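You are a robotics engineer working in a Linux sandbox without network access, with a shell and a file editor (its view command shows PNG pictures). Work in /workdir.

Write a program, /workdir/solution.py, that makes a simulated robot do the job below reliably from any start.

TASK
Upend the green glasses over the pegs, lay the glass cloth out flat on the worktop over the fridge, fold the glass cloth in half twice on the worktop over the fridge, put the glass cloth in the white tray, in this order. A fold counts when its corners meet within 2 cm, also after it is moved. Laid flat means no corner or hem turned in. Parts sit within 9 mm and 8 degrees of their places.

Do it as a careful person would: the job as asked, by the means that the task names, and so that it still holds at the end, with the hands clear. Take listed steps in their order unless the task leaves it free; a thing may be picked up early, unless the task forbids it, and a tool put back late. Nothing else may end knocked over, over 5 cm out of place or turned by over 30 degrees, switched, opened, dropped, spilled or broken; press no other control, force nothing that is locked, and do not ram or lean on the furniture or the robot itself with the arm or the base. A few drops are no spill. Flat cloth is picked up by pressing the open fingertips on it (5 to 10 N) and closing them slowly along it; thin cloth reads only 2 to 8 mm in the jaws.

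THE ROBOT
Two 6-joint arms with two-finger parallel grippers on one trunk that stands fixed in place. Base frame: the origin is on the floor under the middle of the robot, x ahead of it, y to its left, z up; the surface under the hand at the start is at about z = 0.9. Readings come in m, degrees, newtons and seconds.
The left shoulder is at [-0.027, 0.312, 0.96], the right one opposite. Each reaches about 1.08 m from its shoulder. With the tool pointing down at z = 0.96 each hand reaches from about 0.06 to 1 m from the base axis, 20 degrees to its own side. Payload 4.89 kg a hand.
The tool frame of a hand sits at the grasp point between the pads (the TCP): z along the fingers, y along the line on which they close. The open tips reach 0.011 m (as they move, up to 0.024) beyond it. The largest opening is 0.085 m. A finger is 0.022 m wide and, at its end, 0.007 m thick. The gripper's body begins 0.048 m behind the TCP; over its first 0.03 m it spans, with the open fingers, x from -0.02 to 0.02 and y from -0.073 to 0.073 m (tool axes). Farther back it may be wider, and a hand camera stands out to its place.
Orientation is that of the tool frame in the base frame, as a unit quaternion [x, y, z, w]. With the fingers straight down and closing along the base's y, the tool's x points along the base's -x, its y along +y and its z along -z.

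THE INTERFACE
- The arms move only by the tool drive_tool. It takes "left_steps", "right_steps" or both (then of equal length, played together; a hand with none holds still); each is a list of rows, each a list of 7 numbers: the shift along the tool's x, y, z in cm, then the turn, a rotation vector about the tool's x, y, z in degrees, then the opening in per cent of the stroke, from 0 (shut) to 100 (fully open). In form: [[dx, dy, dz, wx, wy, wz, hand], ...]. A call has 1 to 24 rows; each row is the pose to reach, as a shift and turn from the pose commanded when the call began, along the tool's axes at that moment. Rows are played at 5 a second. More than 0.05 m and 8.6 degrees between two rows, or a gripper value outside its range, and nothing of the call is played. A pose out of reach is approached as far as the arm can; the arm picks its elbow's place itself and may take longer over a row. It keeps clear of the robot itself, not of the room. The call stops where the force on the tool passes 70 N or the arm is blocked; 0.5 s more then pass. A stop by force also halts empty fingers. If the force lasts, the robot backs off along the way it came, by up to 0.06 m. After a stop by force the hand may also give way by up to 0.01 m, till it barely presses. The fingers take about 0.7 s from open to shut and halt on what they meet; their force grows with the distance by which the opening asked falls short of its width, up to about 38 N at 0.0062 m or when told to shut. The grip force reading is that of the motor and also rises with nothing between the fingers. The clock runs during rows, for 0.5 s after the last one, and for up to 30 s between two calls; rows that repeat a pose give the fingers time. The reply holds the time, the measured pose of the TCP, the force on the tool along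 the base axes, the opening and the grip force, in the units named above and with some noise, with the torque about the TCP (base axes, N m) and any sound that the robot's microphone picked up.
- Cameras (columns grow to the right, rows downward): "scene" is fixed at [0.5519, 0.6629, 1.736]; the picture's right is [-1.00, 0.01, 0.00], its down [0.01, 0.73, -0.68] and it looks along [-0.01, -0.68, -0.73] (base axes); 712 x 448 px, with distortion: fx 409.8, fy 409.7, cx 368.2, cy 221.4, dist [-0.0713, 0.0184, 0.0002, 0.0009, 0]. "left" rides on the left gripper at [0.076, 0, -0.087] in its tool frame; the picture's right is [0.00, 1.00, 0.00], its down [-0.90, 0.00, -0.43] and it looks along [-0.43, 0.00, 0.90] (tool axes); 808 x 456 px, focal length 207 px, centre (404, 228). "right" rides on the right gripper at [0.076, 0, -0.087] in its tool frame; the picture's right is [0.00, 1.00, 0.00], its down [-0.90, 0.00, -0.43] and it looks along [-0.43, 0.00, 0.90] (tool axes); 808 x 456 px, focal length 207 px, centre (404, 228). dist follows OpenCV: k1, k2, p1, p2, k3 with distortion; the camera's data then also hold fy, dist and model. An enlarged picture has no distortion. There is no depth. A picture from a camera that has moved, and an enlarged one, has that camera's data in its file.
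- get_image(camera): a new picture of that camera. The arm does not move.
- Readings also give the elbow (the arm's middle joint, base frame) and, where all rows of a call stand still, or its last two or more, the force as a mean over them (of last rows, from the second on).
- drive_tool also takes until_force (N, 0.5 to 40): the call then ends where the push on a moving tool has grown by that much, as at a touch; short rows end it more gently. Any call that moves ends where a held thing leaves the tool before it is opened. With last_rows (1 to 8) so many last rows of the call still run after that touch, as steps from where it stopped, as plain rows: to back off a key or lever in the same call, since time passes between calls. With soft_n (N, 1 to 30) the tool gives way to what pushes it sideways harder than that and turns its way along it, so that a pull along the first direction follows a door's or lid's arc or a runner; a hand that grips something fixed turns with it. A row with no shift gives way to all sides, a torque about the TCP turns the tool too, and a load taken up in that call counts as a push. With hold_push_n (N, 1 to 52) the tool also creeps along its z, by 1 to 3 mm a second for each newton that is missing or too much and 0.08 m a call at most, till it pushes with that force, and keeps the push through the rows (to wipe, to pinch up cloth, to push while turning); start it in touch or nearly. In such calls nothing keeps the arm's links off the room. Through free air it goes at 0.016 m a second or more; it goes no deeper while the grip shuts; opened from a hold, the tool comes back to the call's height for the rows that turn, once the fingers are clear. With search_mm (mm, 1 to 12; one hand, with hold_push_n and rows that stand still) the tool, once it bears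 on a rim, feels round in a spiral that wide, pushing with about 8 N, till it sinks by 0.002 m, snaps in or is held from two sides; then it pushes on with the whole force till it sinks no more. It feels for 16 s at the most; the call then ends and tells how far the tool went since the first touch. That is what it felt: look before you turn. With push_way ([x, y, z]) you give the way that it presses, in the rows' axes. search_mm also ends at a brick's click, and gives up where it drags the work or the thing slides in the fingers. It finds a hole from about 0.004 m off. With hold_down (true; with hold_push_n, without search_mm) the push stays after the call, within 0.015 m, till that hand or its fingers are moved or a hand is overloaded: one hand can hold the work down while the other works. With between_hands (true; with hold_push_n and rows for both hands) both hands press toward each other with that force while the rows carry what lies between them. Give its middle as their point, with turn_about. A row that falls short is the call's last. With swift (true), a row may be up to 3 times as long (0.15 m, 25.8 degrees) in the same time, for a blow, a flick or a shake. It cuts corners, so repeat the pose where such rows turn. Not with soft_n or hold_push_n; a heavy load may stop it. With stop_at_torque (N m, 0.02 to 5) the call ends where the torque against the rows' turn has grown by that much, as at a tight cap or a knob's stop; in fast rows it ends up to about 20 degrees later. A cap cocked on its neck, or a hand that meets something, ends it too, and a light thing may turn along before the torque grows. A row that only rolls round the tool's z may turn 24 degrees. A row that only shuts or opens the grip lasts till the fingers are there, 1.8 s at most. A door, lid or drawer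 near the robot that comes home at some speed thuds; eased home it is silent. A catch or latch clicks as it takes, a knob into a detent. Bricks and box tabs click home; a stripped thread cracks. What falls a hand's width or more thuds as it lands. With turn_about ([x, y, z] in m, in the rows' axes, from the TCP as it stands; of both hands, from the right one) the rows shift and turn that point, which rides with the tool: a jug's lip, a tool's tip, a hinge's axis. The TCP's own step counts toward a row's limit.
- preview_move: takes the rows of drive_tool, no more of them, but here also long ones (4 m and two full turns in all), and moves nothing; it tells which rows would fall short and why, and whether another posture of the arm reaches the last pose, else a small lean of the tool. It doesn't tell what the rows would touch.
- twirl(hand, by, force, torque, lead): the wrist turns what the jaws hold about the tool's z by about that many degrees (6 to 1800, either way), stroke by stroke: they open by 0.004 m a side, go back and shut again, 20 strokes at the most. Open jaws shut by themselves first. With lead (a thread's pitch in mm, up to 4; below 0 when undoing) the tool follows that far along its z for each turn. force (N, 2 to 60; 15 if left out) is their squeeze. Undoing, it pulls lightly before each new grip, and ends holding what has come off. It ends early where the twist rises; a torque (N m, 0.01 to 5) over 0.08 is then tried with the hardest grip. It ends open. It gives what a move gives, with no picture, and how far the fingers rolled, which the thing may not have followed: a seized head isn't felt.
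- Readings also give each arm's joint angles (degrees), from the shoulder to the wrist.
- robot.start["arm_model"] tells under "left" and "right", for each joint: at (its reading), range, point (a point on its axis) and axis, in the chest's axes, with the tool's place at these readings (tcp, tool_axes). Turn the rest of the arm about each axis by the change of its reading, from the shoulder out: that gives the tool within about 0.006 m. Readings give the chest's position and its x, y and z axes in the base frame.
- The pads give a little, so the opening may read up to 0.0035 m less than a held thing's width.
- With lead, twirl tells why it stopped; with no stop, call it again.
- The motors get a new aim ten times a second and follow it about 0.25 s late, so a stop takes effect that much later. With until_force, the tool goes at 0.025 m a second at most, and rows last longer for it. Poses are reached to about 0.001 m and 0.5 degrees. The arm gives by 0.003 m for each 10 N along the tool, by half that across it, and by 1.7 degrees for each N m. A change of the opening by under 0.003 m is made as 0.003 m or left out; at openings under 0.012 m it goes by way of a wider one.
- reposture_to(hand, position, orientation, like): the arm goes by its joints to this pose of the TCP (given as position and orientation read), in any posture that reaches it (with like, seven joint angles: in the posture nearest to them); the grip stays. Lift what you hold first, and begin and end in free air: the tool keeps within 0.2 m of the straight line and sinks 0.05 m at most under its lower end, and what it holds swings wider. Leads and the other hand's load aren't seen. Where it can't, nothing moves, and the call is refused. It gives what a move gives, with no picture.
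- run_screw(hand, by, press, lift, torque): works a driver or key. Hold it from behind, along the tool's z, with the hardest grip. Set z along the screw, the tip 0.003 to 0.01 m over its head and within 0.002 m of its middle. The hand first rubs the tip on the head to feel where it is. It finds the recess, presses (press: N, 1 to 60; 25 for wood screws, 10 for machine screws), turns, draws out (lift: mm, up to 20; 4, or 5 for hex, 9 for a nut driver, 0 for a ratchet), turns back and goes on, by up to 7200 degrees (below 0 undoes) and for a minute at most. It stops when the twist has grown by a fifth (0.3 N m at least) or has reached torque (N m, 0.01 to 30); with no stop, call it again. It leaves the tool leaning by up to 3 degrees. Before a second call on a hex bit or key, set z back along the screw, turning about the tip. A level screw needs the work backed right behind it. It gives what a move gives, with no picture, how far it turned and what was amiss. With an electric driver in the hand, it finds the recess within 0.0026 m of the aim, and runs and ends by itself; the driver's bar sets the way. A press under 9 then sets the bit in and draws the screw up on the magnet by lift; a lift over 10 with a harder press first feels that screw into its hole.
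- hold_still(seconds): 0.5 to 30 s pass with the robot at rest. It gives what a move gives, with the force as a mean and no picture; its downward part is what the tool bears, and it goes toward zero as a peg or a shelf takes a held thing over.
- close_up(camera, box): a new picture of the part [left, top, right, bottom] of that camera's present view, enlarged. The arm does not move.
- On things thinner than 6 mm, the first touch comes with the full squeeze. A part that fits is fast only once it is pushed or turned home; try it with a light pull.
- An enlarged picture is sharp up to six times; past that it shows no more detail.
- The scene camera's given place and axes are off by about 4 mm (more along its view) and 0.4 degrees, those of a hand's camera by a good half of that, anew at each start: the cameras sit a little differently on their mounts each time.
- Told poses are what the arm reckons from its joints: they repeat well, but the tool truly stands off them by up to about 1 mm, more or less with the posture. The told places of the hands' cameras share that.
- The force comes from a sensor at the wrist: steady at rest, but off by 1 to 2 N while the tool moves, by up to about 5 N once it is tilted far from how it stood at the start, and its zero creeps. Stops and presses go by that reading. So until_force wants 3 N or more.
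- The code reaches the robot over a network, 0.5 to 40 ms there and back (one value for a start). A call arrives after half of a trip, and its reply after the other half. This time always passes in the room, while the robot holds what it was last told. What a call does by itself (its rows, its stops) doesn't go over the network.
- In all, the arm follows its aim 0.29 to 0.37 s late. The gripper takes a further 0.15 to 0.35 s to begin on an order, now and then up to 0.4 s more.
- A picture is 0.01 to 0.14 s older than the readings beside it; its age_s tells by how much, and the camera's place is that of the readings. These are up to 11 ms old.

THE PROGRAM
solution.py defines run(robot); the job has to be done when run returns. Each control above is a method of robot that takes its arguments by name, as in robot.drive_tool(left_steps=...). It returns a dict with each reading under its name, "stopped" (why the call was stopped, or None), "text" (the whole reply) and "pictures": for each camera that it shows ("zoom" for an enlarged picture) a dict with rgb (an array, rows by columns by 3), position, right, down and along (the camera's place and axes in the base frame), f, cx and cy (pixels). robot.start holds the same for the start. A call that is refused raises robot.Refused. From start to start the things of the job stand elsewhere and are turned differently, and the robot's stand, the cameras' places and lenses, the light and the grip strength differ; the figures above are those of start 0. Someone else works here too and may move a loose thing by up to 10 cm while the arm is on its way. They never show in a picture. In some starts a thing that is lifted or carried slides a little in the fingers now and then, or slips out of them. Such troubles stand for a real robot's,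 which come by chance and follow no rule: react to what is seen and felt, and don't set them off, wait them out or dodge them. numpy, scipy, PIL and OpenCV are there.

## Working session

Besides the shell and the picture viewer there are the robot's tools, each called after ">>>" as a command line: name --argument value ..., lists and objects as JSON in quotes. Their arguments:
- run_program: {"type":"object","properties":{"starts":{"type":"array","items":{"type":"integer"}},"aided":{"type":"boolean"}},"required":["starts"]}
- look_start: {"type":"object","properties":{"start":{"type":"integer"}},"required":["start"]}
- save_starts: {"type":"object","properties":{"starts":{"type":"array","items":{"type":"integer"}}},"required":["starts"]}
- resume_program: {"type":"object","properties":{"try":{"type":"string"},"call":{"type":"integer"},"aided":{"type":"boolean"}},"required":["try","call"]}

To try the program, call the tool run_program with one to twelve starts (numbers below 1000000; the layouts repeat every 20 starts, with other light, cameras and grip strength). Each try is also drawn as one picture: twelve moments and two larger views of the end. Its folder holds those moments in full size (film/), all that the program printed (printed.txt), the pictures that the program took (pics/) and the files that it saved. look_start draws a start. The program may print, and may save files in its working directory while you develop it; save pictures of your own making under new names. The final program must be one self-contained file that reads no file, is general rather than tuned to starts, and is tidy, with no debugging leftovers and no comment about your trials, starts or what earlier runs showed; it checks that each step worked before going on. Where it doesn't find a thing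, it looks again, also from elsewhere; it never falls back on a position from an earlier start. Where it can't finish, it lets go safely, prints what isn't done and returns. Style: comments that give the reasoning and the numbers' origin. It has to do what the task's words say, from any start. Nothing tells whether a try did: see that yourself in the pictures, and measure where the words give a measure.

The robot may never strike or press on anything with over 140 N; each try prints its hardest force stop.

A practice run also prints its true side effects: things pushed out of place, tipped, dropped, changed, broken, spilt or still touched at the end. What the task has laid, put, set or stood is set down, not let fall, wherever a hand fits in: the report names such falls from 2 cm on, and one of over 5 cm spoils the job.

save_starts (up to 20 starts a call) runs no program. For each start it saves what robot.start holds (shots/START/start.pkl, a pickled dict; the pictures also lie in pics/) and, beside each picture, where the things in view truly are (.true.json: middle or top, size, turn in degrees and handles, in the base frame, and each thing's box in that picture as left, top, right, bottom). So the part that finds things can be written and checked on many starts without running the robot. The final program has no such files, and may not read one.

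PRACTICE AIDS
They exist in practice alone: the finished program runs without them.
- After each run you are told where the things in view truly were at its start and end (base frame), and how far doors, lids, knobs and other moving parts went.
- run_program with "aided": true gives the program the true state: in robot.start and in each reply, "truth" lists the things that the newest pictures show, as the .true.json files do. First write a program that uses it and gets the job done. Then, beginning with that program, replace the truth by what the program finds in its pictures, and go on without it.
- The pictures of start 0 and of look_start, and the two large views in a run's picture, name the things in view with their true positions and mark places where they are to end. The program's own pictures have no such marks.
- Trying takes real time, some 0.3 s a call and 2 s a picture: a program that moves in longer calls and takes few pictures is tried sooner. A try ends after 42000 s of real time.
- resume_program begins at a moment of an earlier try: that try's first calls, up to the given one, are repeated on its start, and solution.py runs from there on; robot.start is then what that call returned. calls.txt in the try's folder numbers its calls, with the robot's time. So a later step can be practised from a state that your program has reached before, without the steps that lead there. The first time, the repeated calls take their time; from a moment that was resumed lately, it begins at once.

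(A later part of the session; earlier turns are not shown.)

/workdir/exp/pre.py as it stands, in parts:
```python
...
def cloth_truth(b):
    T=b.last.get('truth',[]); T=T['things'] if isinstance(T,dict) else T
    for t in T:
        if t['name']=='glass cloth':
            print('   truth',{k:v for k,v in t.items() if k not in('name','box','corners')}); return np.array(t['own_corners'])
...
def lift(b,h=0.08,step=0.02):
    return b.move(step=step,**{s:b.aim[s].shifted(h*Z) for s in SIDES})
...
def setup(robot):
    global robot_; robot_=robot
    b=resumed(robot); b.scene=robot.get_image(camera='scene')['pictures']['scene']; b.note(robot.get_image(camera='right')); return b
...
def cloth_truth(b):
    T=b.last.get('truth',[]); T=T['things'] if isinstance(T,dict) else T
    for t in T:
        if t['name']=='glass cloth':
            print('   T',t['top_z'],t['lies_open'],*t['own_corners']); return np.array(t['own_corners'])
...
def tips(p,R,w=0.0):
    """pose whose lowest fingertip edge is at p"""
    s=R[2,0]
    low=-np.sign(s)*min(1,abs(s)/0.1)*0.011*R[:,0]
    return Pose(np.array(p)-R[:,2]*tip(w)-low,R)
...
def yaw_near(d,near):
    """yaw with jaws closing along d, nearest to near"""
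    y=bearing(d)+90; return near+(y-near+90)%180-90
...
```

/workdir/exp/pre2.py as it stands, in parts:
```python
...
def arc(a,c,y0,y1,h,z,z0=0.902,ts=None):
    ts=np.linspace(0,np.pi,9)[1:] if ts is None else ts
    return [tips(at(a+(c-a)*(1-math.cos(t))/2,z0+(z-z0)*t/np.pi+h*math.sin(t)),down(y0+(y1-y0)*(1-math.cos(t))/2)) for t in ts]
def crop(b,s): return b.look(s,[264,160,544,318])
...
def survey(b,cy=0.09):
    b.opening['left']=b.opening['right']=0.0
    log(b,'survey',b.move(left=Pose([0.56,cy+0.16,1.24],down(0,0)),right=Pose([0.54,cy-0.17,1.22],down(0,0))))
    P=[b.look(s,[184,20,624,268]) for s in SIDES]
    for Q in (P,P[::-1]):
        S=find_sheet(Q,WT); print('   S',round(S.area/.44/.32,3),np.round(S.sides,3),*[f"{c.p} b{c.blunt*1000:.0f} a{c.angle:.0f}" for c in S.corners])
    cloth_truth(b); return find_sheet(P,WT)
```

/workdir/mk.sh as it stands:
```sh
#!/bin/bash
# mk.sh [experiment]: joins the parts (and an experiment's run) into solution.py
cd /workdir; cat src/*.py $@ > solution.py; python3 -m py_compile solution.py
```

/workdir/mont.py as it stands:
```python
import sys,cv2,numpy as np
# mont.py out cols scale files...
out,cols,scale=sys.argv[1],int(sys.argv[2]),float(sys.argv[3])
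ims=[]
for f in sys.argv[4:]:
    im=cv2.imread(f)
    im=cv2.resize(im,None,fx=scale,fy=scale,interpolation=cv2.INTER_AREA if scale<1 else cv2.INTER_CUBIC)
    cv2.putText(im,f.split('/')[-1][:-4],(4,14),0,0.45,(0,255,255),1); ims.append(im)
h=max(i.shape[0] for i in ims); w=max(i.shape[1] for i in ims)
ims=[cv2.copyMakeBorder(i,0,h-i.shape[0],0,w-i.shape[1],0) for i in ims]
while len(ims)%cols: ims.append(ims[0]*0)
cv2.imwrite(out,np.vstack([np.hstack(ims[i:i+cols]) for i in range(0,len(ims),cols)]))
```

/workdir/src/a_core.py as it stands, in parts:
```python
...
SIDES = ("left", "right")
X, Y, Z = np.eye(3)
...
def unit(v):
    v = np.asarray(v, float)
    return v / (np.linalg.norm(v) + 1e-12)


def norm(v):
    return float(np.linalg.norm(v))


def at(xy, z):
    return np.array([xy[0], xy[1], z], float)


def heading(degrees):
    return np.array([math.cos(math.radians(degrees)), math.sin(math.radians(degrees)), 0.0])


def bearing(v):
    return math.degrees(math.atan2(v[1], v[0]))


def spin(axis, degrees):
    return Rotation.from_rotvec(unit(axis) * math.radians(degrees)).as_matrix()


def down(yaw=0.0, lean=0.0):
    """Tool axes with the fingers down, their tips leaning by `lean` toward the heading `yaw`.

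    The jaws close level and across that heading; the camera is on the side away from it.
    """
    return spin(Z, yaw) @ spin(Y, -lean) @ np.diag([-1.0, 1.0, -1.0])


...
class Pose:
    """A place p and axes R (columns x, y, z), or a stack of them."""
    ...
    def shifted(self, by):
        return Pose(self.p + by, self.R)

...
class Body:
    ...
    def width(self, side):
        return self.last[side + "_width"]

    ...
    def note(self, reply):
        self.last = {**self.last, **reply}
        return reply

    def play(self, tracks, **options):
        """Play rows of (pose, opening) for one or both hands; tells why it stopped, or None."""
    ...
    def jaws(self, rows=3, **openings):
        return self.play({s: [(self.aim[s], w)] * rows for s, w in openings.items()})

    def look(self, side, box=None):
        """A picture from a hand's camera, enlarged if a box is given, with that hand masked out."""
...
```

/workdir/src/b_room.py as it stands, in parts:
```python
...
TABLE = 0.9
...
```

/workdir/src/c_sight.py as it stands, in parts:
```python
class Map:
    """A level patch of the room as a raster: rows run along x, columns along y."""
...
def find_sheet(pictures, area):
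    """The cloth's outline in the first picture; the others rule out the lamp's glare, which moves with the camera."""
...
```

>>> resume_program --try "runs/013_start0" --call 193 --aided true

```text
start 0: the program ran to its end; ended at 442 s after 53 calls; force stops 0; side effects: none; picture: runs/019_start0/film.png
truly, at the start (base frame, m): peg board middle [0.861, -0.254, 0.947], turned -72.0 degrees; green juice glass middle [0.638, -0.128, 0.97], turned -93.0 degrees; green juice glass middle [0.671, -0.285, 0.97], turned -112.0 degrees; green juice glass middle [0.689, -0.37, 0.97], turned -83.0 degrees; green juice glass middle [0.68, -0.442, 0.97], turned -90.0 degrees; green juice glass middle [0.675, -0.522, 0.97], turned -99.0 degrees; glass cloth middle [0.473, -0.271, 0.916], its own corners [[0.364, -0.347, 0.901], [0.594, -0.361, 0.903], [0.588, -0.199, 0.901], [0.357, -0.215, 0.901]], 28% lying open; worktop over the fridge top [0.57, 0.06, 0.9], turned -90.0 degrees; cloth tray top [0.454, -0.483, 0.904], turned -1.0 degrees; white tray middle [0.454, -0.483, 0.915], turned -1.0 degrees
truly, at the end (base frame, m): peg board middle [0.86, -0.254, 0.947], turned -72.0 degrees; green juice glass middle [0.817, -0.118, 0.986], turned -147.0 degrees; green juice glass middle [0.838, -0.186, 0.986], turned -127.0 degrees; green juice glass middle [0.904, -0.384, 0.986], turned -27.0 degrees; green juice glass middle [0.883, -0.32, 0.986], turned 140.0 degrees; green juice glass middle [0.862, -0.252, 0.986], turned 161.0 degrees; glass cloth middle [0.481, -0.018, 0.906], its own corners [[0.41, -0.143, 0.908], [0.412, -0.122, 0.901], [0.592, -0.004, 0.901], [0.39, -0.127, 0.901]], 29% lying open; worktop over the fridge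 top [0.57, 0.06, 0.9], turned -90.0 degrees; cloth tray top [0.454, -0.483, 0.904], turned -1.0 degrees; small wine glass middle [0.62, 0.495, 0.976], turned -90.0 degrees; teaspoon middle [0.65, 0.415, 0.907], turned -4.0 degrees; kitchen scale tare button middle [0.864, 0.205, 0.919], slid to -0.0 (shut 0.0, open 0.002)
truly, parts that move: kitchen scale tare button slides from 0 (shut) to 2 (open) mm: -0 at the start, -0 to -0 on the way, -0 at the end; fridge wall switch turns from 0 (shut) to 14 (open) degrees: -0 at the start, -0 to -0 on the way, -0 at the end; kettle switch turns from 0 (shut) to 14 (open) degrees: 0 at the start, 0 to 0 on the way, 0 at the end; kettle lid turns from 0 (shut) to 82 (open) degrees: -0 at the start, -0 to -0 on the way, -0 at the end
0.925] w=2.3 F=[0.6 2.1 6.5] R [0.439 0.296 0.926] w=2.0 F=[-0.5  1.1  6.5]
   T 0.914 0.98 [0.439, 0.298, 0.901] [0.42, -0.108, 0.901] [0.725, -0.12, 0.907] [0.704, 0.286, 0.902]
384 fold  L [ 0.699 -0.103  0.934] w=2.3 F=[ 0.5  0.5 -1.2] R [ 0.437 -0.087  0.934] w=2.0 F=[0.1 0.3 0.5]
   T 0.923 0.49 [0.438, -0.089, 0.909] [0.422, -0.108, 0.901] [0.725, -0.12, 0.908] [0.695, -0.105, 0.911]
   T 0.922 0.5 [0.416, -0.118, 0.905] [0.419, -0.107, 0.901] [0.726, -0.12, 0.905] [0.7, -0.113, 0.922]
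392 iron  L [ 0.7   -0.104  0.914] w=80.0 F=[-0.1  2.6  4. ] R [ 0.435 -0.088  0.915] w=80.0 F=[0.7 0.7 3.3]
   T 0.917 0.52 [0.418, -0.142, 0.908] [0.421, -0.121, 0.901] [0.736, -0.134, 0.901] [0.724, -0.142, 0.917]
400 survey  L [0.561 0.21  1.238] w=0.0 F=[-0.3  0.9 -0.2] R [ 0.541 -0.118  1.219] w=0.0 F=[-0.3 -0.1  0.2]
   S 0.495 [0.225 0.319 0.219 0.331] [0.427 0.078] b-1 a92 [ 0.412 -0.147] b2 a84 [ 0.731 -0.15 ] b-2 a83 [0.758 0.067] b3 a80
   S 0.5 [0.222 0.315 0.22  0.328] [0.431 0.073] b-3 a100 [ 0.416 -0.149] b4 a84 [ 0.731 -0.149] b-3 a86 [0.759 0.07 ] b2 a82
   T 0.917 0.52 [0.418, -0.142, 0.908] [0.421, -0.121, 0.901] [0.736, -0.134, 0.901] [0.724, -0.142, 0.917]
409 pinch  L [0.729 0.044 0.926] w=2.7 F=[2.  2.1 5.3] R [ 0.707 -0.122  0.927] w=2.0 F=[ 1.1 -1.5  5.4]
   T 0.923 0.49 [0.423, -0.143, 0.908] [0.426, -0.123, 0.901] [0.735, -0.13, 0.901] [0.706, -0.12, 0.923]
415 fold  L [0.453 0.051 0.938] w=3.1 F=[0.8 0.4 1.2] R [ 0.438 -0.119  0.938] w=2.0 F=[0.  0.5 1.5]
   T 0.934 0.27 [0.425, -0.145, 0.908] [0.427, -0.124, 0.901] [0.622, -0.029, 0.901] [0.438, -0.118, 0.934]
   T 0.95 0.3 [0.425, -0.145, 0.908] [0.427, -0.124, 0.901] [0.623, -0.031, 0.902] [0.409, -0.131, 0.901]
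425 iron  L [0.449 0.056 0.917] w=79.2 F=[ 0.7 -0.2  3. ] R [ 0.438 -0.199  1.028] w=19.9 F=[0.  0.5 0.3]
434 iron  L [0.448 0.136 1.026] w=78.8 F=[ 0.3  1.1 -1.3] R [ 0.434 -0.123  0.917] w=79.2 F=[0.7 1.3 2. ]
   T 0.939 0.29 [0.41, -0.143, 0.908] [0.412, -0.122, 0.901] [0.592, -0.004, 0.901] [0.39, -0.127, 0.901]
442 survey  L [0.562 0.21  1.238] w=0.0 F=[ 0.   1.4 -0.6] R [ 0.541 -0.118  1.218] w=0.0 F=[-0.4  0.5  0. ]
   S 0.278 [0.235 0.162 0.222 0.16 ] [0.379 0.083] b15 a88 [ 0.39  -0.152] b12 a85 [ 0.552 -0.136] b1 a99 [0.538 0.085] b4 a100
   S 0.278 [0.235 0.158 0.221 0.158] [0.384 0.084] b9 a85 [ 0.395 -0.151] b14 a88 [ 0.551 -0.131] b-0 a110 [0.542 0.09 ] b6 a98
   T 0.939 0.29 [0.41, -0.143, 0.908] [0.412, -0.122, 0.901] [0.592, -0.004, 0.901] [0.39, -0.127, 0.901]
```

```bash
cd /workdir && r=$(ls -d runs/*|tail -1); head -12 $r/printed.txt; python3 mont.py v/a.png 4 0.5 $(ls $r/pics/*zoom.png | sort -t/ -k4 -n | tail -16)
```

```text
363 survey  L [0.561 0.25  1.239] w=0.0 F=[ 0.2  1.  -1.1] R [ 0.54  -0.081  1.219] w=0.0 F=[ 0.2  0.5 -0.2]
   S 0.956 [0.431 0.313 0.437 0.311] [0.415 0.321] b2 a87 [ 0.411 -0.109] b4 a98 [ 0.723 -0.128] b0 a86 [0.726 0.309] b8 a90
   S 0.947 [0.433 0.308 0.432 0.313] [0.414 0.322] b3 a82 [ 0.415 -0.111] b2 a99 [ 0.723 -0.127] b-1 a90 [0.727 0.305] b8 a89
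   T 0.91 0.99 [0.415, 0.318, 0.901] [0.42, -0.112, 0.901] [0.725, -0.12, 0.907] [0.723, 0.305, 0.901]
376 pinch  L [0.705 0.285 0.925] w=2.3 F=[0.6 2.1 6.5] R [0.439 0.296 0.926] w=2.0 F=[-0.5  1.1  6.5]
   T 0.914 0.98 [0.439, 0.298, 0.901] [0.42, -0.108, 0.901] [0.725, -0.12, 0.907] [0.704, 0.286, 0.902]
384 fold  L [ 0.699 -0.103  0.934] w=2.3 F=[ 0.5  0.5 -1.2] R [ 0.437 -0.087  0.934] w=2.0 F=[0.1 0.3 0.5]
   T 0.923 0.49 [0.438, -0.089, 0.909] [0.422, -0.108, 0.901] [0.725, -0.12, 0.908] [0.695, -0.105, 0.911]
   T 0.922 0.5 [0.416, -0.118, 0.905] [0.419, -0.107, 0.901] [0.726, -0.12, 0.905] [0.7, -0.113, 0.922]
392 iron  L [ 0.7   -0.104  0.914] w=80.0 F=[-0.1  2.6  4. ] R [ 0.435 -0.088  0.915] w=80.0 F=[0.7 0.7 3.3]
   T 0.917 0.52 [0.418, -0.142, 0.908] [0.421, -0.121, 0.901] [0.736, -0.134, 0.901] [0.724, -0.142, 0.917]
400 survey  L [0.561 0.21  1.238] w=0.0 F=[-0.3  0.9 -0.2] R [ 0.541 -0.118  1.219] w=0.0 F=[-0.3 -0.1  0.2]
```

View /workdir/v/a.png

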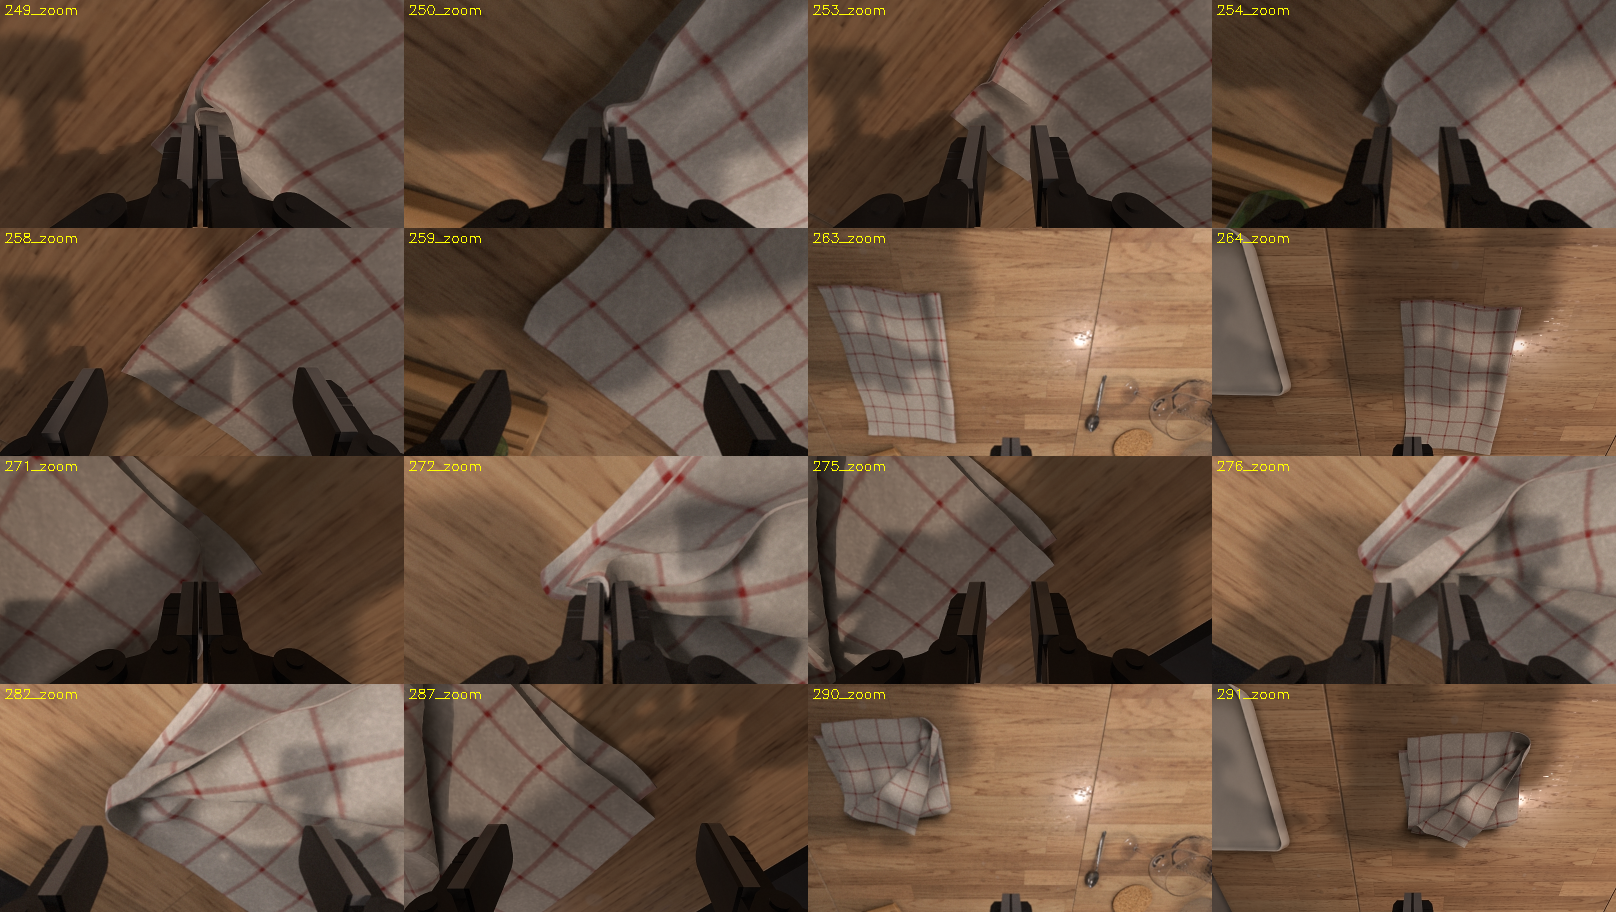

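```bash
cd /workdir
cat > exp/e10.py <<'EOF'
def log(b,n,st=None):
    if st: print(n,st)
def T(b):
    b.note(robot_.get_image(camera='scene'))
    X_=b.last['truth']; X_=X_['things'] if isinstance(X_,dict) else X_
    t=[t for t in X_ if t['name']=='glass cloth']
    if not t:
        b.look('left'); X_=b.last['truth']; X_=X_['things'] if isinstance(X_,dict) else X_; t=[t for t in X_ if t['name']=='glass cloth']
    return np.array(t[0]['own_corners'])
def pinch4(b,G,w,push=7,move=0.0):
    def pose(s,v):
        p,d,R=G[s]; return tips(at(p-d*(v/2+move*(w-v)/2),TABLE+0.004),R,v)
    for s in G: b.opening[s]=w
    b.move(**{s:[pose(s,w).shifted(0.03*Z),pose(s,w)] for s in G})
    ws=[w]*3+list(np.arange(w-0.004,0.0119,-0.004))+[0,0]
    b.play({s:[(pose(s,v),v) for v in ws] for s in G},hold_push_n=push)
def run(robot):
    b=setup(robot); C=T(b)
    own=dict(left=3,right=2); sy=dict(left=1,right=-1); sx=1
    b.move(right=Pose([.68,-.1,1.1],down(45)),left=Pose([.68,.3,1.1],down(-45)))
    for hold,move in ((.020,0),(.020,0),(.024,0),(.024,0),(.016,0),(.016,0),(.020,1),(.020,1),(.028,0),(.028,0)):
        G,P,aim={}, {}, {}
        for s in SIDES:
            d0=-unit([sx,sy[s]]); d1=-unit([-sx,sy[s]]); y0=yaw_near(d0,0); y1=y0+(bearing(-d1)-bearing(d0)+180)%360-180
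            aim[s]=np.array([.35 if sx>0 else .725,.09+.215*sy[s]])
            G[s]=(C[own[s]][:2]+hold*d0,d0,down(y0)); P[s]=[G[s][0],aim[s]+hold*d1,y0,y1,0.13,0.908]
        pinch4(b,G,hold+0.010,move=move); C1=T(b); w1={s:b.width(s) for s in SIDES}
        st=b.move(step=0.03,**{k:arc(*P[k]) for k in SIDES}); C2=T(b); w2={s:b.width(s) for s in SIDES}
        b.jaws(left=0.02,right=0.02); C3=T(b)
        out={s:at(unit([-sx,sy[s]]),0) for s in SIDES}
        b.move(step=0.01,**{k:[b.aim[k].shifted(out[k]*0.01-0.003*Z),b.aim[k].shifted(out[k]*(hold+.015)-0.003*Z),b.aim[k].shifted(out[k]*(hold+.015)+0.03*Z)] for k in SIDES}); C4=T(b)
        for s in SIDES:
            e=lambda K:np.round(((K[own[s]]-at(aim[s],.901))*[-sx,sy[s],1])*1000).astype(int).tolist()
            print(f"hold {hold} mv {move} {s[0]} z0 {(C[own[s]][2]-.901)*1000:.0f} zpinch {(C1[own[s]][2]-.901)*1000:.0f} w {w1[s]*1000:.1f} {w2[s]*1000:.1f} held {e(C2)} open {e(C3)} swept {e(C4)} {st or ''}")
        C=C4; sx=-sx
EOF
./mk.sh exp/pre.py exp/pre2.py exp/e10.py
```

```text
(no output)
```

>>> resume_program --try "runs/013_start0" --call 193 --aided true

```text
start 0: the program ran to its end; ended at 551 s after 103 calls; force stops 0; side effects: none; picture: runs/020_start0/film.png
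truly, at the start (base frame, m): peg board middle [0.861, -0.254, 0.947], turned -72.0 degrees; green juice glass middle [0.638, -0.128, 0.97], turned -93.0 degrees; green juice glass middle [0.671, -0.285, 0.97], turned -112.0 degrees; green juice glass middle [0.689, -0.37, 0.97], turned -83.0 degrees; green juice glass middle [0.68, -0.442, 0.97], turned -90.0 degrees; green juice glass middle [0.675, -0.522, 0.97], turned -99.0 degrees; glass cloth middle [0.473, -0.271, 0.916], its own corners [[0.364, -0.347, 0.901], [0.594, -0.361, 0.903], [0.588, -0.199, 0.901], [0.357, -0.215, 0.901]], 28% lying open; worktop over the fridge top [0.57, 0.06, 0.9], turned -90.0 degrees; cloth tray top [0.454, -0.483, 0.904], turned -1.0 degrees; white tray middle [0.454, -0.483, 0.915], turned -1.0 degrees
truly, at the end (base frame, m): peg board middle [0.86, -0.254, 0.947], turned -72.0 degrees; green juice glass middle [0.815, -0.116, 0.986], turned -156.0 degrees; green juice glass middle [0.838, -0.186, 0.986], turned -127.0 degrees; green juice glass middle [0.904, -0.384, 0.986], turned -27.0 degrees; green juice glass middle [0.883, -0.32, 0.986], turned 140.0 degrees; green juice glass middle [0.862, -0.252, 0.986], turned 161.0 degrees; glass cloth middle [0.597, 0.08, 0.902], its own corners [[0.461, 0.308, 0.901], [0.437, -0.125, 0.901], [0.748, -0.139, 0.906], [0.735, 0.299, 0.901]], 97% lying open; worktop over the fridge top [0.57, 0.06, 0.9], turned -90.0 degrees; cloth tray top [0.454, -0.483, 0.904], turned -1.0 degrees; teaspoon middle [0.65, 0.415, 0.907], turned -4.0 degrees; kitchen scale tare button middle [0.864, 0.205, 0.919], slid to -0.0 (shut 0.0, open 0.002); kettle switch middle [0.834, 0.492, 0.938], turned to 0.0 degrees (shut 0.0, open 14.0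); small wine glass middle [0.62, 0.495, 0.976], turned -90.0 degrees; coaster middle [0.765, 0.53, 0.903], turned -82.0 degrees; kitchen scale middle [0.95, 0.26, 0.909], turned -90.0 degrees; kettle middle [0.93, 0.516, 1.014], turned -90.0 degrees
truly, parts that move: kitchen scale tare button slides from 0 (shut) to 2 (open) mm: -0 at the start, -0 to -0 on the way, -0 at the end; fridge wall switch turns from 0 (shut) to 14 (open) degrees: -0 at the start, -0 to -0 on the way, -0 at the end; kettle switch turns from 0 (shut) to 14 (open) degrees: 0 at the start, 0 to 0 on the way, 0 at the end
hold 0.02 mv 0 l z0 0 zpinch 0 w 1.6 1.6 held [-12, -16, 6] open [-14, -19, 15] swept [0, -9, 14] 
hold 0.02 mv 0 r z0 6 zpinch 1 w 1.6 0.0 held [-197, -64, 9] open [-198, -64, 8] swept [-198, -64, 8] 
hold 0.02 mv 0 l z0 14 zpinch 19 w 1.6 1.6 held [-15, -14, 22] open [-9, -8, 22] swept [13, 21, 0] 
hold 0.02 mv 0 r z0 8 zpinch 1 w 1.2 0.0 held [-176, -77, 6] open [-176, -77, 6] swept [-179, -84, 6] 
hold 0.024 mv 0 l z0 0 zpinch 0 w 1.6 1.6 held [-16, -19, 5] open [-21, -18, 14] swept [10, 5, 13] 
hold 0.024 mv 0 r z0 6 zpinch 14 w 1.6 1.6 held [-19, -15, 17] open [-14, -12, 16] swept [16, -7, 0] 
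hold 0.024 mv 0 l z0 13 zpinch 12 w 1.6 1.6 held [-25, -11, 15] open [-13, -10, 22] swept [20, 16, 10] 
hold 0.024 mv 0 r z0 0 zpinch 0 w 0.0 0.0 held [-338, -186, 0] open [-338, -186, 0] swept [-314, -198, 0] 
hold 0.016 mv 0 l z0 10 zpinch 2 w 2.0 1.6 held [-11, -13, 6] open [-11, -16, 11] swept [3, -6, 11] 
hold 0.016 mv 0 r z0 0 zpinch -1 w 0.0 0.0 held [-54, -219, 0] open [-54, -219, 0] swept [-54, -219, 0] 
hold 0.016 mv 0 l z0 11 zpinch 18 w 1.6 1.6 held [-11, -13, 21] open [-4, -8, 24] swept [20, 18, 0] 
hold 0.016 mv 0 r z0 0 zpinch -1 w 0.0 0.0 held [-325, -224, 1] open [-325, -224, 1] swept [-323, -224, 1] 
hold 0.02 mv 1 l z0 0 zpinch 0 w 2.7 1.6 held [-14, -14, 3] open [-15, -16, 12] swept [3, 4, 12] 
hold 0.02 mv 1 r z0 1 zpinch -1 w 0.0 0.0 held [-52, -238, 1] open [-52, -238, 1] swept [-52, -238, 1] 
hold 0.02 mv 1 l z0 12 zpinch 1 w 1.6 1.6 held [-14, -16, 3] open [-10, -20, 0] swept [41, -42, 0] 
hold 0.02 mv 1 r z0 1 zpinch -1 w 1.6 1.6 held [-16, -17, 2] open [-18, -26, 6] swept [5, 34, 16] 
hold 0.028 mv 0 l z0 0 zpinch 0 w 1.6 1.6 held [-18, -22, 5] open [-23, -21, 14] swept [-5, -16, 10] 
hold 0.028 mv 0 r z0 16 zpinch 19 w 2.3 2.3 held [-27, -13, 22] open [-27, -19, 19] swept [18, 12, 20] 
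hold 0.028 mv 0 l z0 10 zpinch 13 w 1.6 1.6 held [-21, -20, 16] open [-15, -13, 17] swept [10, -6, 0] 
hold 0.028 mv 0 r z0 20 zpinch 22 w 1.6 1.6 held [-20, -21, 25] open [-15, -14, 27] swept [23, 14, 5]
```

```bash
cd /workdir; r=$(ls -d runs/*|tail -1); head -6 $r/printed.txt
```

```text
hold 0.02 mv 0 l z0 0 zpinch 0 w 1.6 1.6 held [-12, -16, 6] open [-14, -19, 15] swept [0, -9, 14] 
hold 0.02 mv 0 r z0 6 zpinch 1 w 1.6 0.0 held [-197, -64, 9] open [-198, -64, 8] swept [-198, -64, 8] 
hold 0.02 mv 0 l z0 14 zpinch 19 w 1.6 1.6 held [-15, -14, 22] open [-9, -8, 22] swept [13, 21, 0] 
hold 0.02 mv 0 r z0 8 zpinch 1 w 1.2 0.0 held [-176, -77, 6] open [-176, -77, 6] swept [-179, -84, 6] 
hold 0.024 mv 0 l z0 0 zpinch 0 w 1.6 1.6 held [-16, -19, 5] open [-21, -18, 14] swept [10, 5, 13] 
hold 0.024 mv 0 r z0 6 zpinch 14 w 1.6 1.6 held [-19, -15, 17] open [-14, -12, 16] swept [16, -7, 0] 
```

```bash
cd /workdir
cat > exp/e11.py <<'EOF'
def T(b):
    b.note(robot_.get_image(camera='scene')); return cloth_truth(b)
def jawpose(p,d,R,v,z): return tips(at(p-d*v/2,z),R,v)
def pinch5(b,G,push=8):
    """G: side -> (hold xy, inward, R, w)"""
    for s,g in G.items(): b.opening[s]=g[3]
    b.move(**{s:[jawpose(p,d,R,w,1.0),jawpose(p,d,R,w,.93),jawpose(p,d,R,w,.906)] for s,(p,d,R,w) in G.items()})
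    log(b,'pinch',b.play({s:[(jawpose(p,d,R,v,.906),v) for v in [w]*3+list(np.linspace(w,.012,9)[1:])+[0,0]] for s,(p,d,R,w) in G.items()},hold_push_n=push))
def unpinch(b,G,z,push=7):
    log(b,'unpinch',b.play({s:[(jawpose(p,d,R,v,z),v) for v in [0]*4+list(np.linspace(.012,w+.002,9))] for s,(p,d,R,w) in G.items()},hold_push_n=push))
def fold(b,S,idx,near,own,L,hem,cy,holds,ws,z):
    G={}
    for s,i in idx.items():
        c=S.corners[i]; G[s]=(c.p+holds[s]*c.inward,c.inward,down(yaw_near(c.inward,near[s])),ws[s])
    b.move(**{k:Pose(at(g[0],1.12),g[2]) for k,g in G.items()})
    pinch5(b,G); T(b)
    for k in SIDES: crop(b,k)
    pl,pr=G['left'][0],G['right'][0]; mid=(pl+pr)/2; half=norm(pl-pr)/2; a0=bearing(pl-pr)
    H=L-np.mean(list(holds.values()))*.707
    def put(p,a,h=None):
        h=h or half
        return {s:tips(p+k*h*heading(a),spin(Z,a-a0)@G[s][2]) for s,k in (('left',1),('right',-1))}
    def go(L_,step=0.03):
        return b.move(step=step,**{s:[w[s] for w in L_] for s in SIDES})
    log(b,'up',go([put(at(mid,.95),a0),put(at((.53,cy+.03),TABLE+H*.7),a0),put(at((.5,cy),TABLE+H+.03),(a0+90)/2),put(at((hem-.02,cy),TABLE+H+.03),90)]))
    T(b)
    turn=0.58*L
    log(b,'lower',go([put(at((hem,cy),TABLE+H),90),put(at((hem+turn,cy),TABLE+H-turn+.02),90)],0.025)); T(b)
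    go([put(at((hem+.09,cy),TABLE+.09),90)],0.025)
    for k in SIDES: b.look(k)
    C=T(b); e=unit((C[own['left']]-C[own['right']])[:2]) if own['right'] is not None else Y[:2]; a=bearing(e); E={}
    for s in SIDES:
        d=(spin(Z,a-a0)@at(G[s][1],0))[:2]
        c=C[own[s]][:2] if own[s] is not None else find_sheet([b.look(s)],Map((.31,hem+.04),(cy-.2,cy))).corners[1].tip
        E[s]=(c+holds[s]*d,d,spin(Z,a-a0)@G[s][2],ws[s]); print(s,'aim',c)
    log(b,'down',b.move(step=0.015,**{s:[jawpose(p,d,R,0,.93).shifted(.012*X),jawpose(p,d,R,0,z)] for s,(p,d,R,w) in E.items()})); T(b)
    for k in SIDES: crop(b,k)
    unpinch(b,E,z); T(b)
    lift(b,0.04,0.04)
    for k in SIDES: crop(b,k)
    lift(b,0.1,0.04)
def run(robot):
    b=setup(robot)
    S=survey(b)
    b.move(right=Pose([0.44,0,1.15],down()))
    b.move(left=Pose([0.68,0.2,1.15],down()))
    fold(b,S,dict(left=3,right=0),dict(left=-45,right=45),dict(left=2,right=1),.44,.39,.05,dict(left=.06,right=.06),dict(left=.044,right=.044),.909)
    S=survey(b,0.05)
EOF
./mk.sh exp/pre.py exp/pre2.py exp/e11.py
```

```text
(no output)
```

>>> resume_program --try "runs/013_start0" --call 193 --aided true

```text
start 0: the program crashed; ended at 392 s after 27 calls; force stops 0; side effects: glass cloth is still touched; picture: runs/021_start0/film.png
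truly, at the start (base frame, m): peg board middle [0.861, -0.254, 0.947], turned -72.0 degrees; green juice glass middle [0.638, -0.128, 0.97], turned -93.0 degrees; green juice glass middle [0.671, -0.285, 0.97], turned -112.0 degrees; green juice glass middle [0.689, -0.37, 0.97], turned -83.0 degrees; green juice glass middle [0.68, -0.442, 0.97], turned -90.0 degrees; green juice glass middle [0.675, -0.522, 0.97], turned -99.0 degrees; glass cloth middle [0.473, -0.271, 0.916], its own corners [[0.364, -0.347, 0.901], [0.594, -0.361, 0.903], [0.588, -0.199, 0.901], [0.357, -0.215, 0.901]], 28% lying open; worktop over the fridge top [0.57, 0.06, 0.9], turned -90.0 degrees; cloth tray top [0.454, -0.483, 0.904], turned -1.0 degrees; white tray middle [0.454, -0.483, 0.915], turned -1.0 degrees
truly, at the end (base frame, m): peg board middle [0.86, -0.254, 0.947], turned -72.0 degrees; green juice glass middle [0.817, -0.118, 0.986], turned -147.0 degrees; green juice glass middle [0.838, -0.186, 0.986], turned -127.0 degrees; green juice glass middle [0.904, -0.384, 0.986], turned -27.0 degrees; green juice glass middle [0.883, -0.32, 0.986], turned 140.0 degrees; green juice glass middle [0.862, -0.252, 0.986], turned 161.0 degrees; glass cloth middle [0.498, 0.16, 0.916], its own corners [[0.509, 0.173, 0.916], [0.459, 0.133, 0.901], [0.384, 0.175, 0.908], [0.448, 0.195, 0.931]], 29% lying open; worktop over the fridge top [0.57, 0.06, 0.9], turned -90.0 degrees; teaspoon middle [0.65, 0.415, 0.907], turned -4.0 degrees; small wine glass middle [0.62, 0.495, 0.976], turned -90.0 degrees; kitchen scale tare button middle [0.864, 0.205, 0.919], slid to -0.0 (shut 0.0, open 0.002)
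truly, parts that move: kitchen scale tare button slides from 0 (shut) to 2 (open) mm: -0 at the start, -0 to -0 on the way, -0 at the end; fridge wall switch turns from 0 (shut) to 14 (open) degrees: -0 at the start, -0 to -0 on the way, -0 at the end; kettle switch turns from 0 (shut) to 14 (open) degrees: 0 at the start, 0 to 0 on the way, 0 at the end; kettle lid turns from 0 (shut) to 82 (open) degrees: -0 at the start, -0 to -0 on the way, -0 at the end
.112, 0.901] [0.725, -0.12, 0.907] [0.723, 0.305, 0.901]
375 pinch  L [0.688 0.267 0.925] w=3.1 F=[1.2 3.3 8.4] R [0.456 0.278 0.926] w=0.0 F=[-1.4  1.4  8.2]
   T 0.921 0.95 [0.45, 0.284, 0.9] [0.419, -0.109, 0.901] [0.725, -0.12, 0.908] [0.696, 0.274, 0.9]
382 up  L [0.369 0.165 1.349] w=3.1 F=[ 1.2  1.3 -0.9] R [ 0.369 -0.065  1.348] w=0.0 F=[0.  0.1 0.4]
   T 1.341 0.17 [0.368, 0.179, 1.085] [0.459, 0.132, 0.901] [0.339, 0.167, 0.956] [0.367, 0.174, 1.313]
386 lower  L [0.645 0.164 1.083] w=3.1 F=[ 0.8  1.1 -0.1] R [ 0.646 -0.066  1.083] w=0.0 F=[0.  0.2 0.2]
   T 1.076 0.34 [0.522, 0.174, 0.912] [0.459, 0.133, 0.901] [0.384, 0.176, 0.908] [0.643, 0.173, 1.048]
   T 1.002 0.3 [0.512, 0.172, 0.916] [0.459, 0.133, 0.901] [0.384, 0.176, 0.908] [0.479, 0.172, 0.974]
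left aim [0.384 0.176]
right aim [0.459 0.133]
392 down the left hand fell short L [0.454 0.195 0.967] w=3.1 F=[-23.8  42.1  -4.5] R [0.473 0.095 0.976] w=0.0 F=[ 22.9 -40.9   3.9]
   T 0.963 0.29 [0.509, 0.173, 0.916] [0.459, 0.133, 0.901] [0.384, 0.175, 0.908] [0.448, 0.195, 0.932]
Traceback (most recent call last):
  File "solution.py", line 654, in run
    fold(b,S,dict(left=3,right=0),dict(left=-45,right=45),dict(left=2,right=1),.44,.39,.05,dict(left=.06,right=.06),dict(left=.044,right=.044),.909)
    ~~~~^^^^^^^^^^^^^^^^^^^^^^^^^^^^^^^^^^^^^^^^^^^^^^^^^^^^^^^^^^^^^^^^^^^^^^^^^^^^^^^^^^^^^^^^^^^^^^^^^^^^^^^^^^^^^^^^^^^^^^^^^^^^^^^^^^^^^^^^^^^^
  File "solution.py", line 645, in fold
    unpinch(b,E,z); T(b)
    ~~~~~~~^^^^^^^
  File "solution.py", line 617, in unpinch
    log(b,'unpinch',b.play({s:[(jawpose(p,d,R,v,z),v) for v in [0]*4+list(np.linspace(.012,w+.002,9))] for s,(p,d,R,w) in G.items()},hold_push_n=push))
                    ~~~~~~^^^^^^^^^^^^^^^^^^^^^^^^^^^^^^^^^^^^^^^^^^^^^^^^^^^^^^^^^^^^^^^^^^^^^^^^^^^^^^^^^^^^^^^^^^^^^^^^^^^^^^^^^^^^^^^^^^^^^^^^^^^^
  File "solution.py", line 262, in play
    reply = self.note(self.robot.drive_tool(**rows, **options))
                      ~~~~~~~~~~~~~~~~~~~~~^^^^^^^^^^^^^^^^^^^
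Refused: row 1 steps farther than a row can; nothing moved
```

```bash
cd /workdir && r=$(ls -d runs/*|tail -1); sed -n 5,8p $r/printed.txt; python3 mont.py v/a.png 4 0.5 $(ls $r/pics/*{zoom,left,right}.png | sort -t/ -k4 -n | tail -10) $(ls $r/pics/*scene.png | sort -t/ -k4 -n | tail -5 | head -2)
```

```text
375 pinch  L [0.688 0.267 0.925] w=3.1 F=[1.2 3.3 8.4] R [0.456 0.278 0.926] w=0.0 F=[-1.4  1.4  8.2]
   T 0.921 0.95 [0.45, 0.284, 0.9] [0.419, -0.109, 0.901] [0.725, -0.12, 0.908] [0.696, 0.274, 0.9]
382 up  L [0.369 0.165 1.349] w=3.1 F=[ 1.2  1.3 -0.9] R [ 0.369 -0.065  1.348] w=0.0 F=[0.  0.1 0.4]
   T 1.341 0.17 [0.368, 0.179, 1.085] [0.459, 0.132, 0.901] [0.339, 0.167, 0.956] [0.367, 0.174, 1.313]
```

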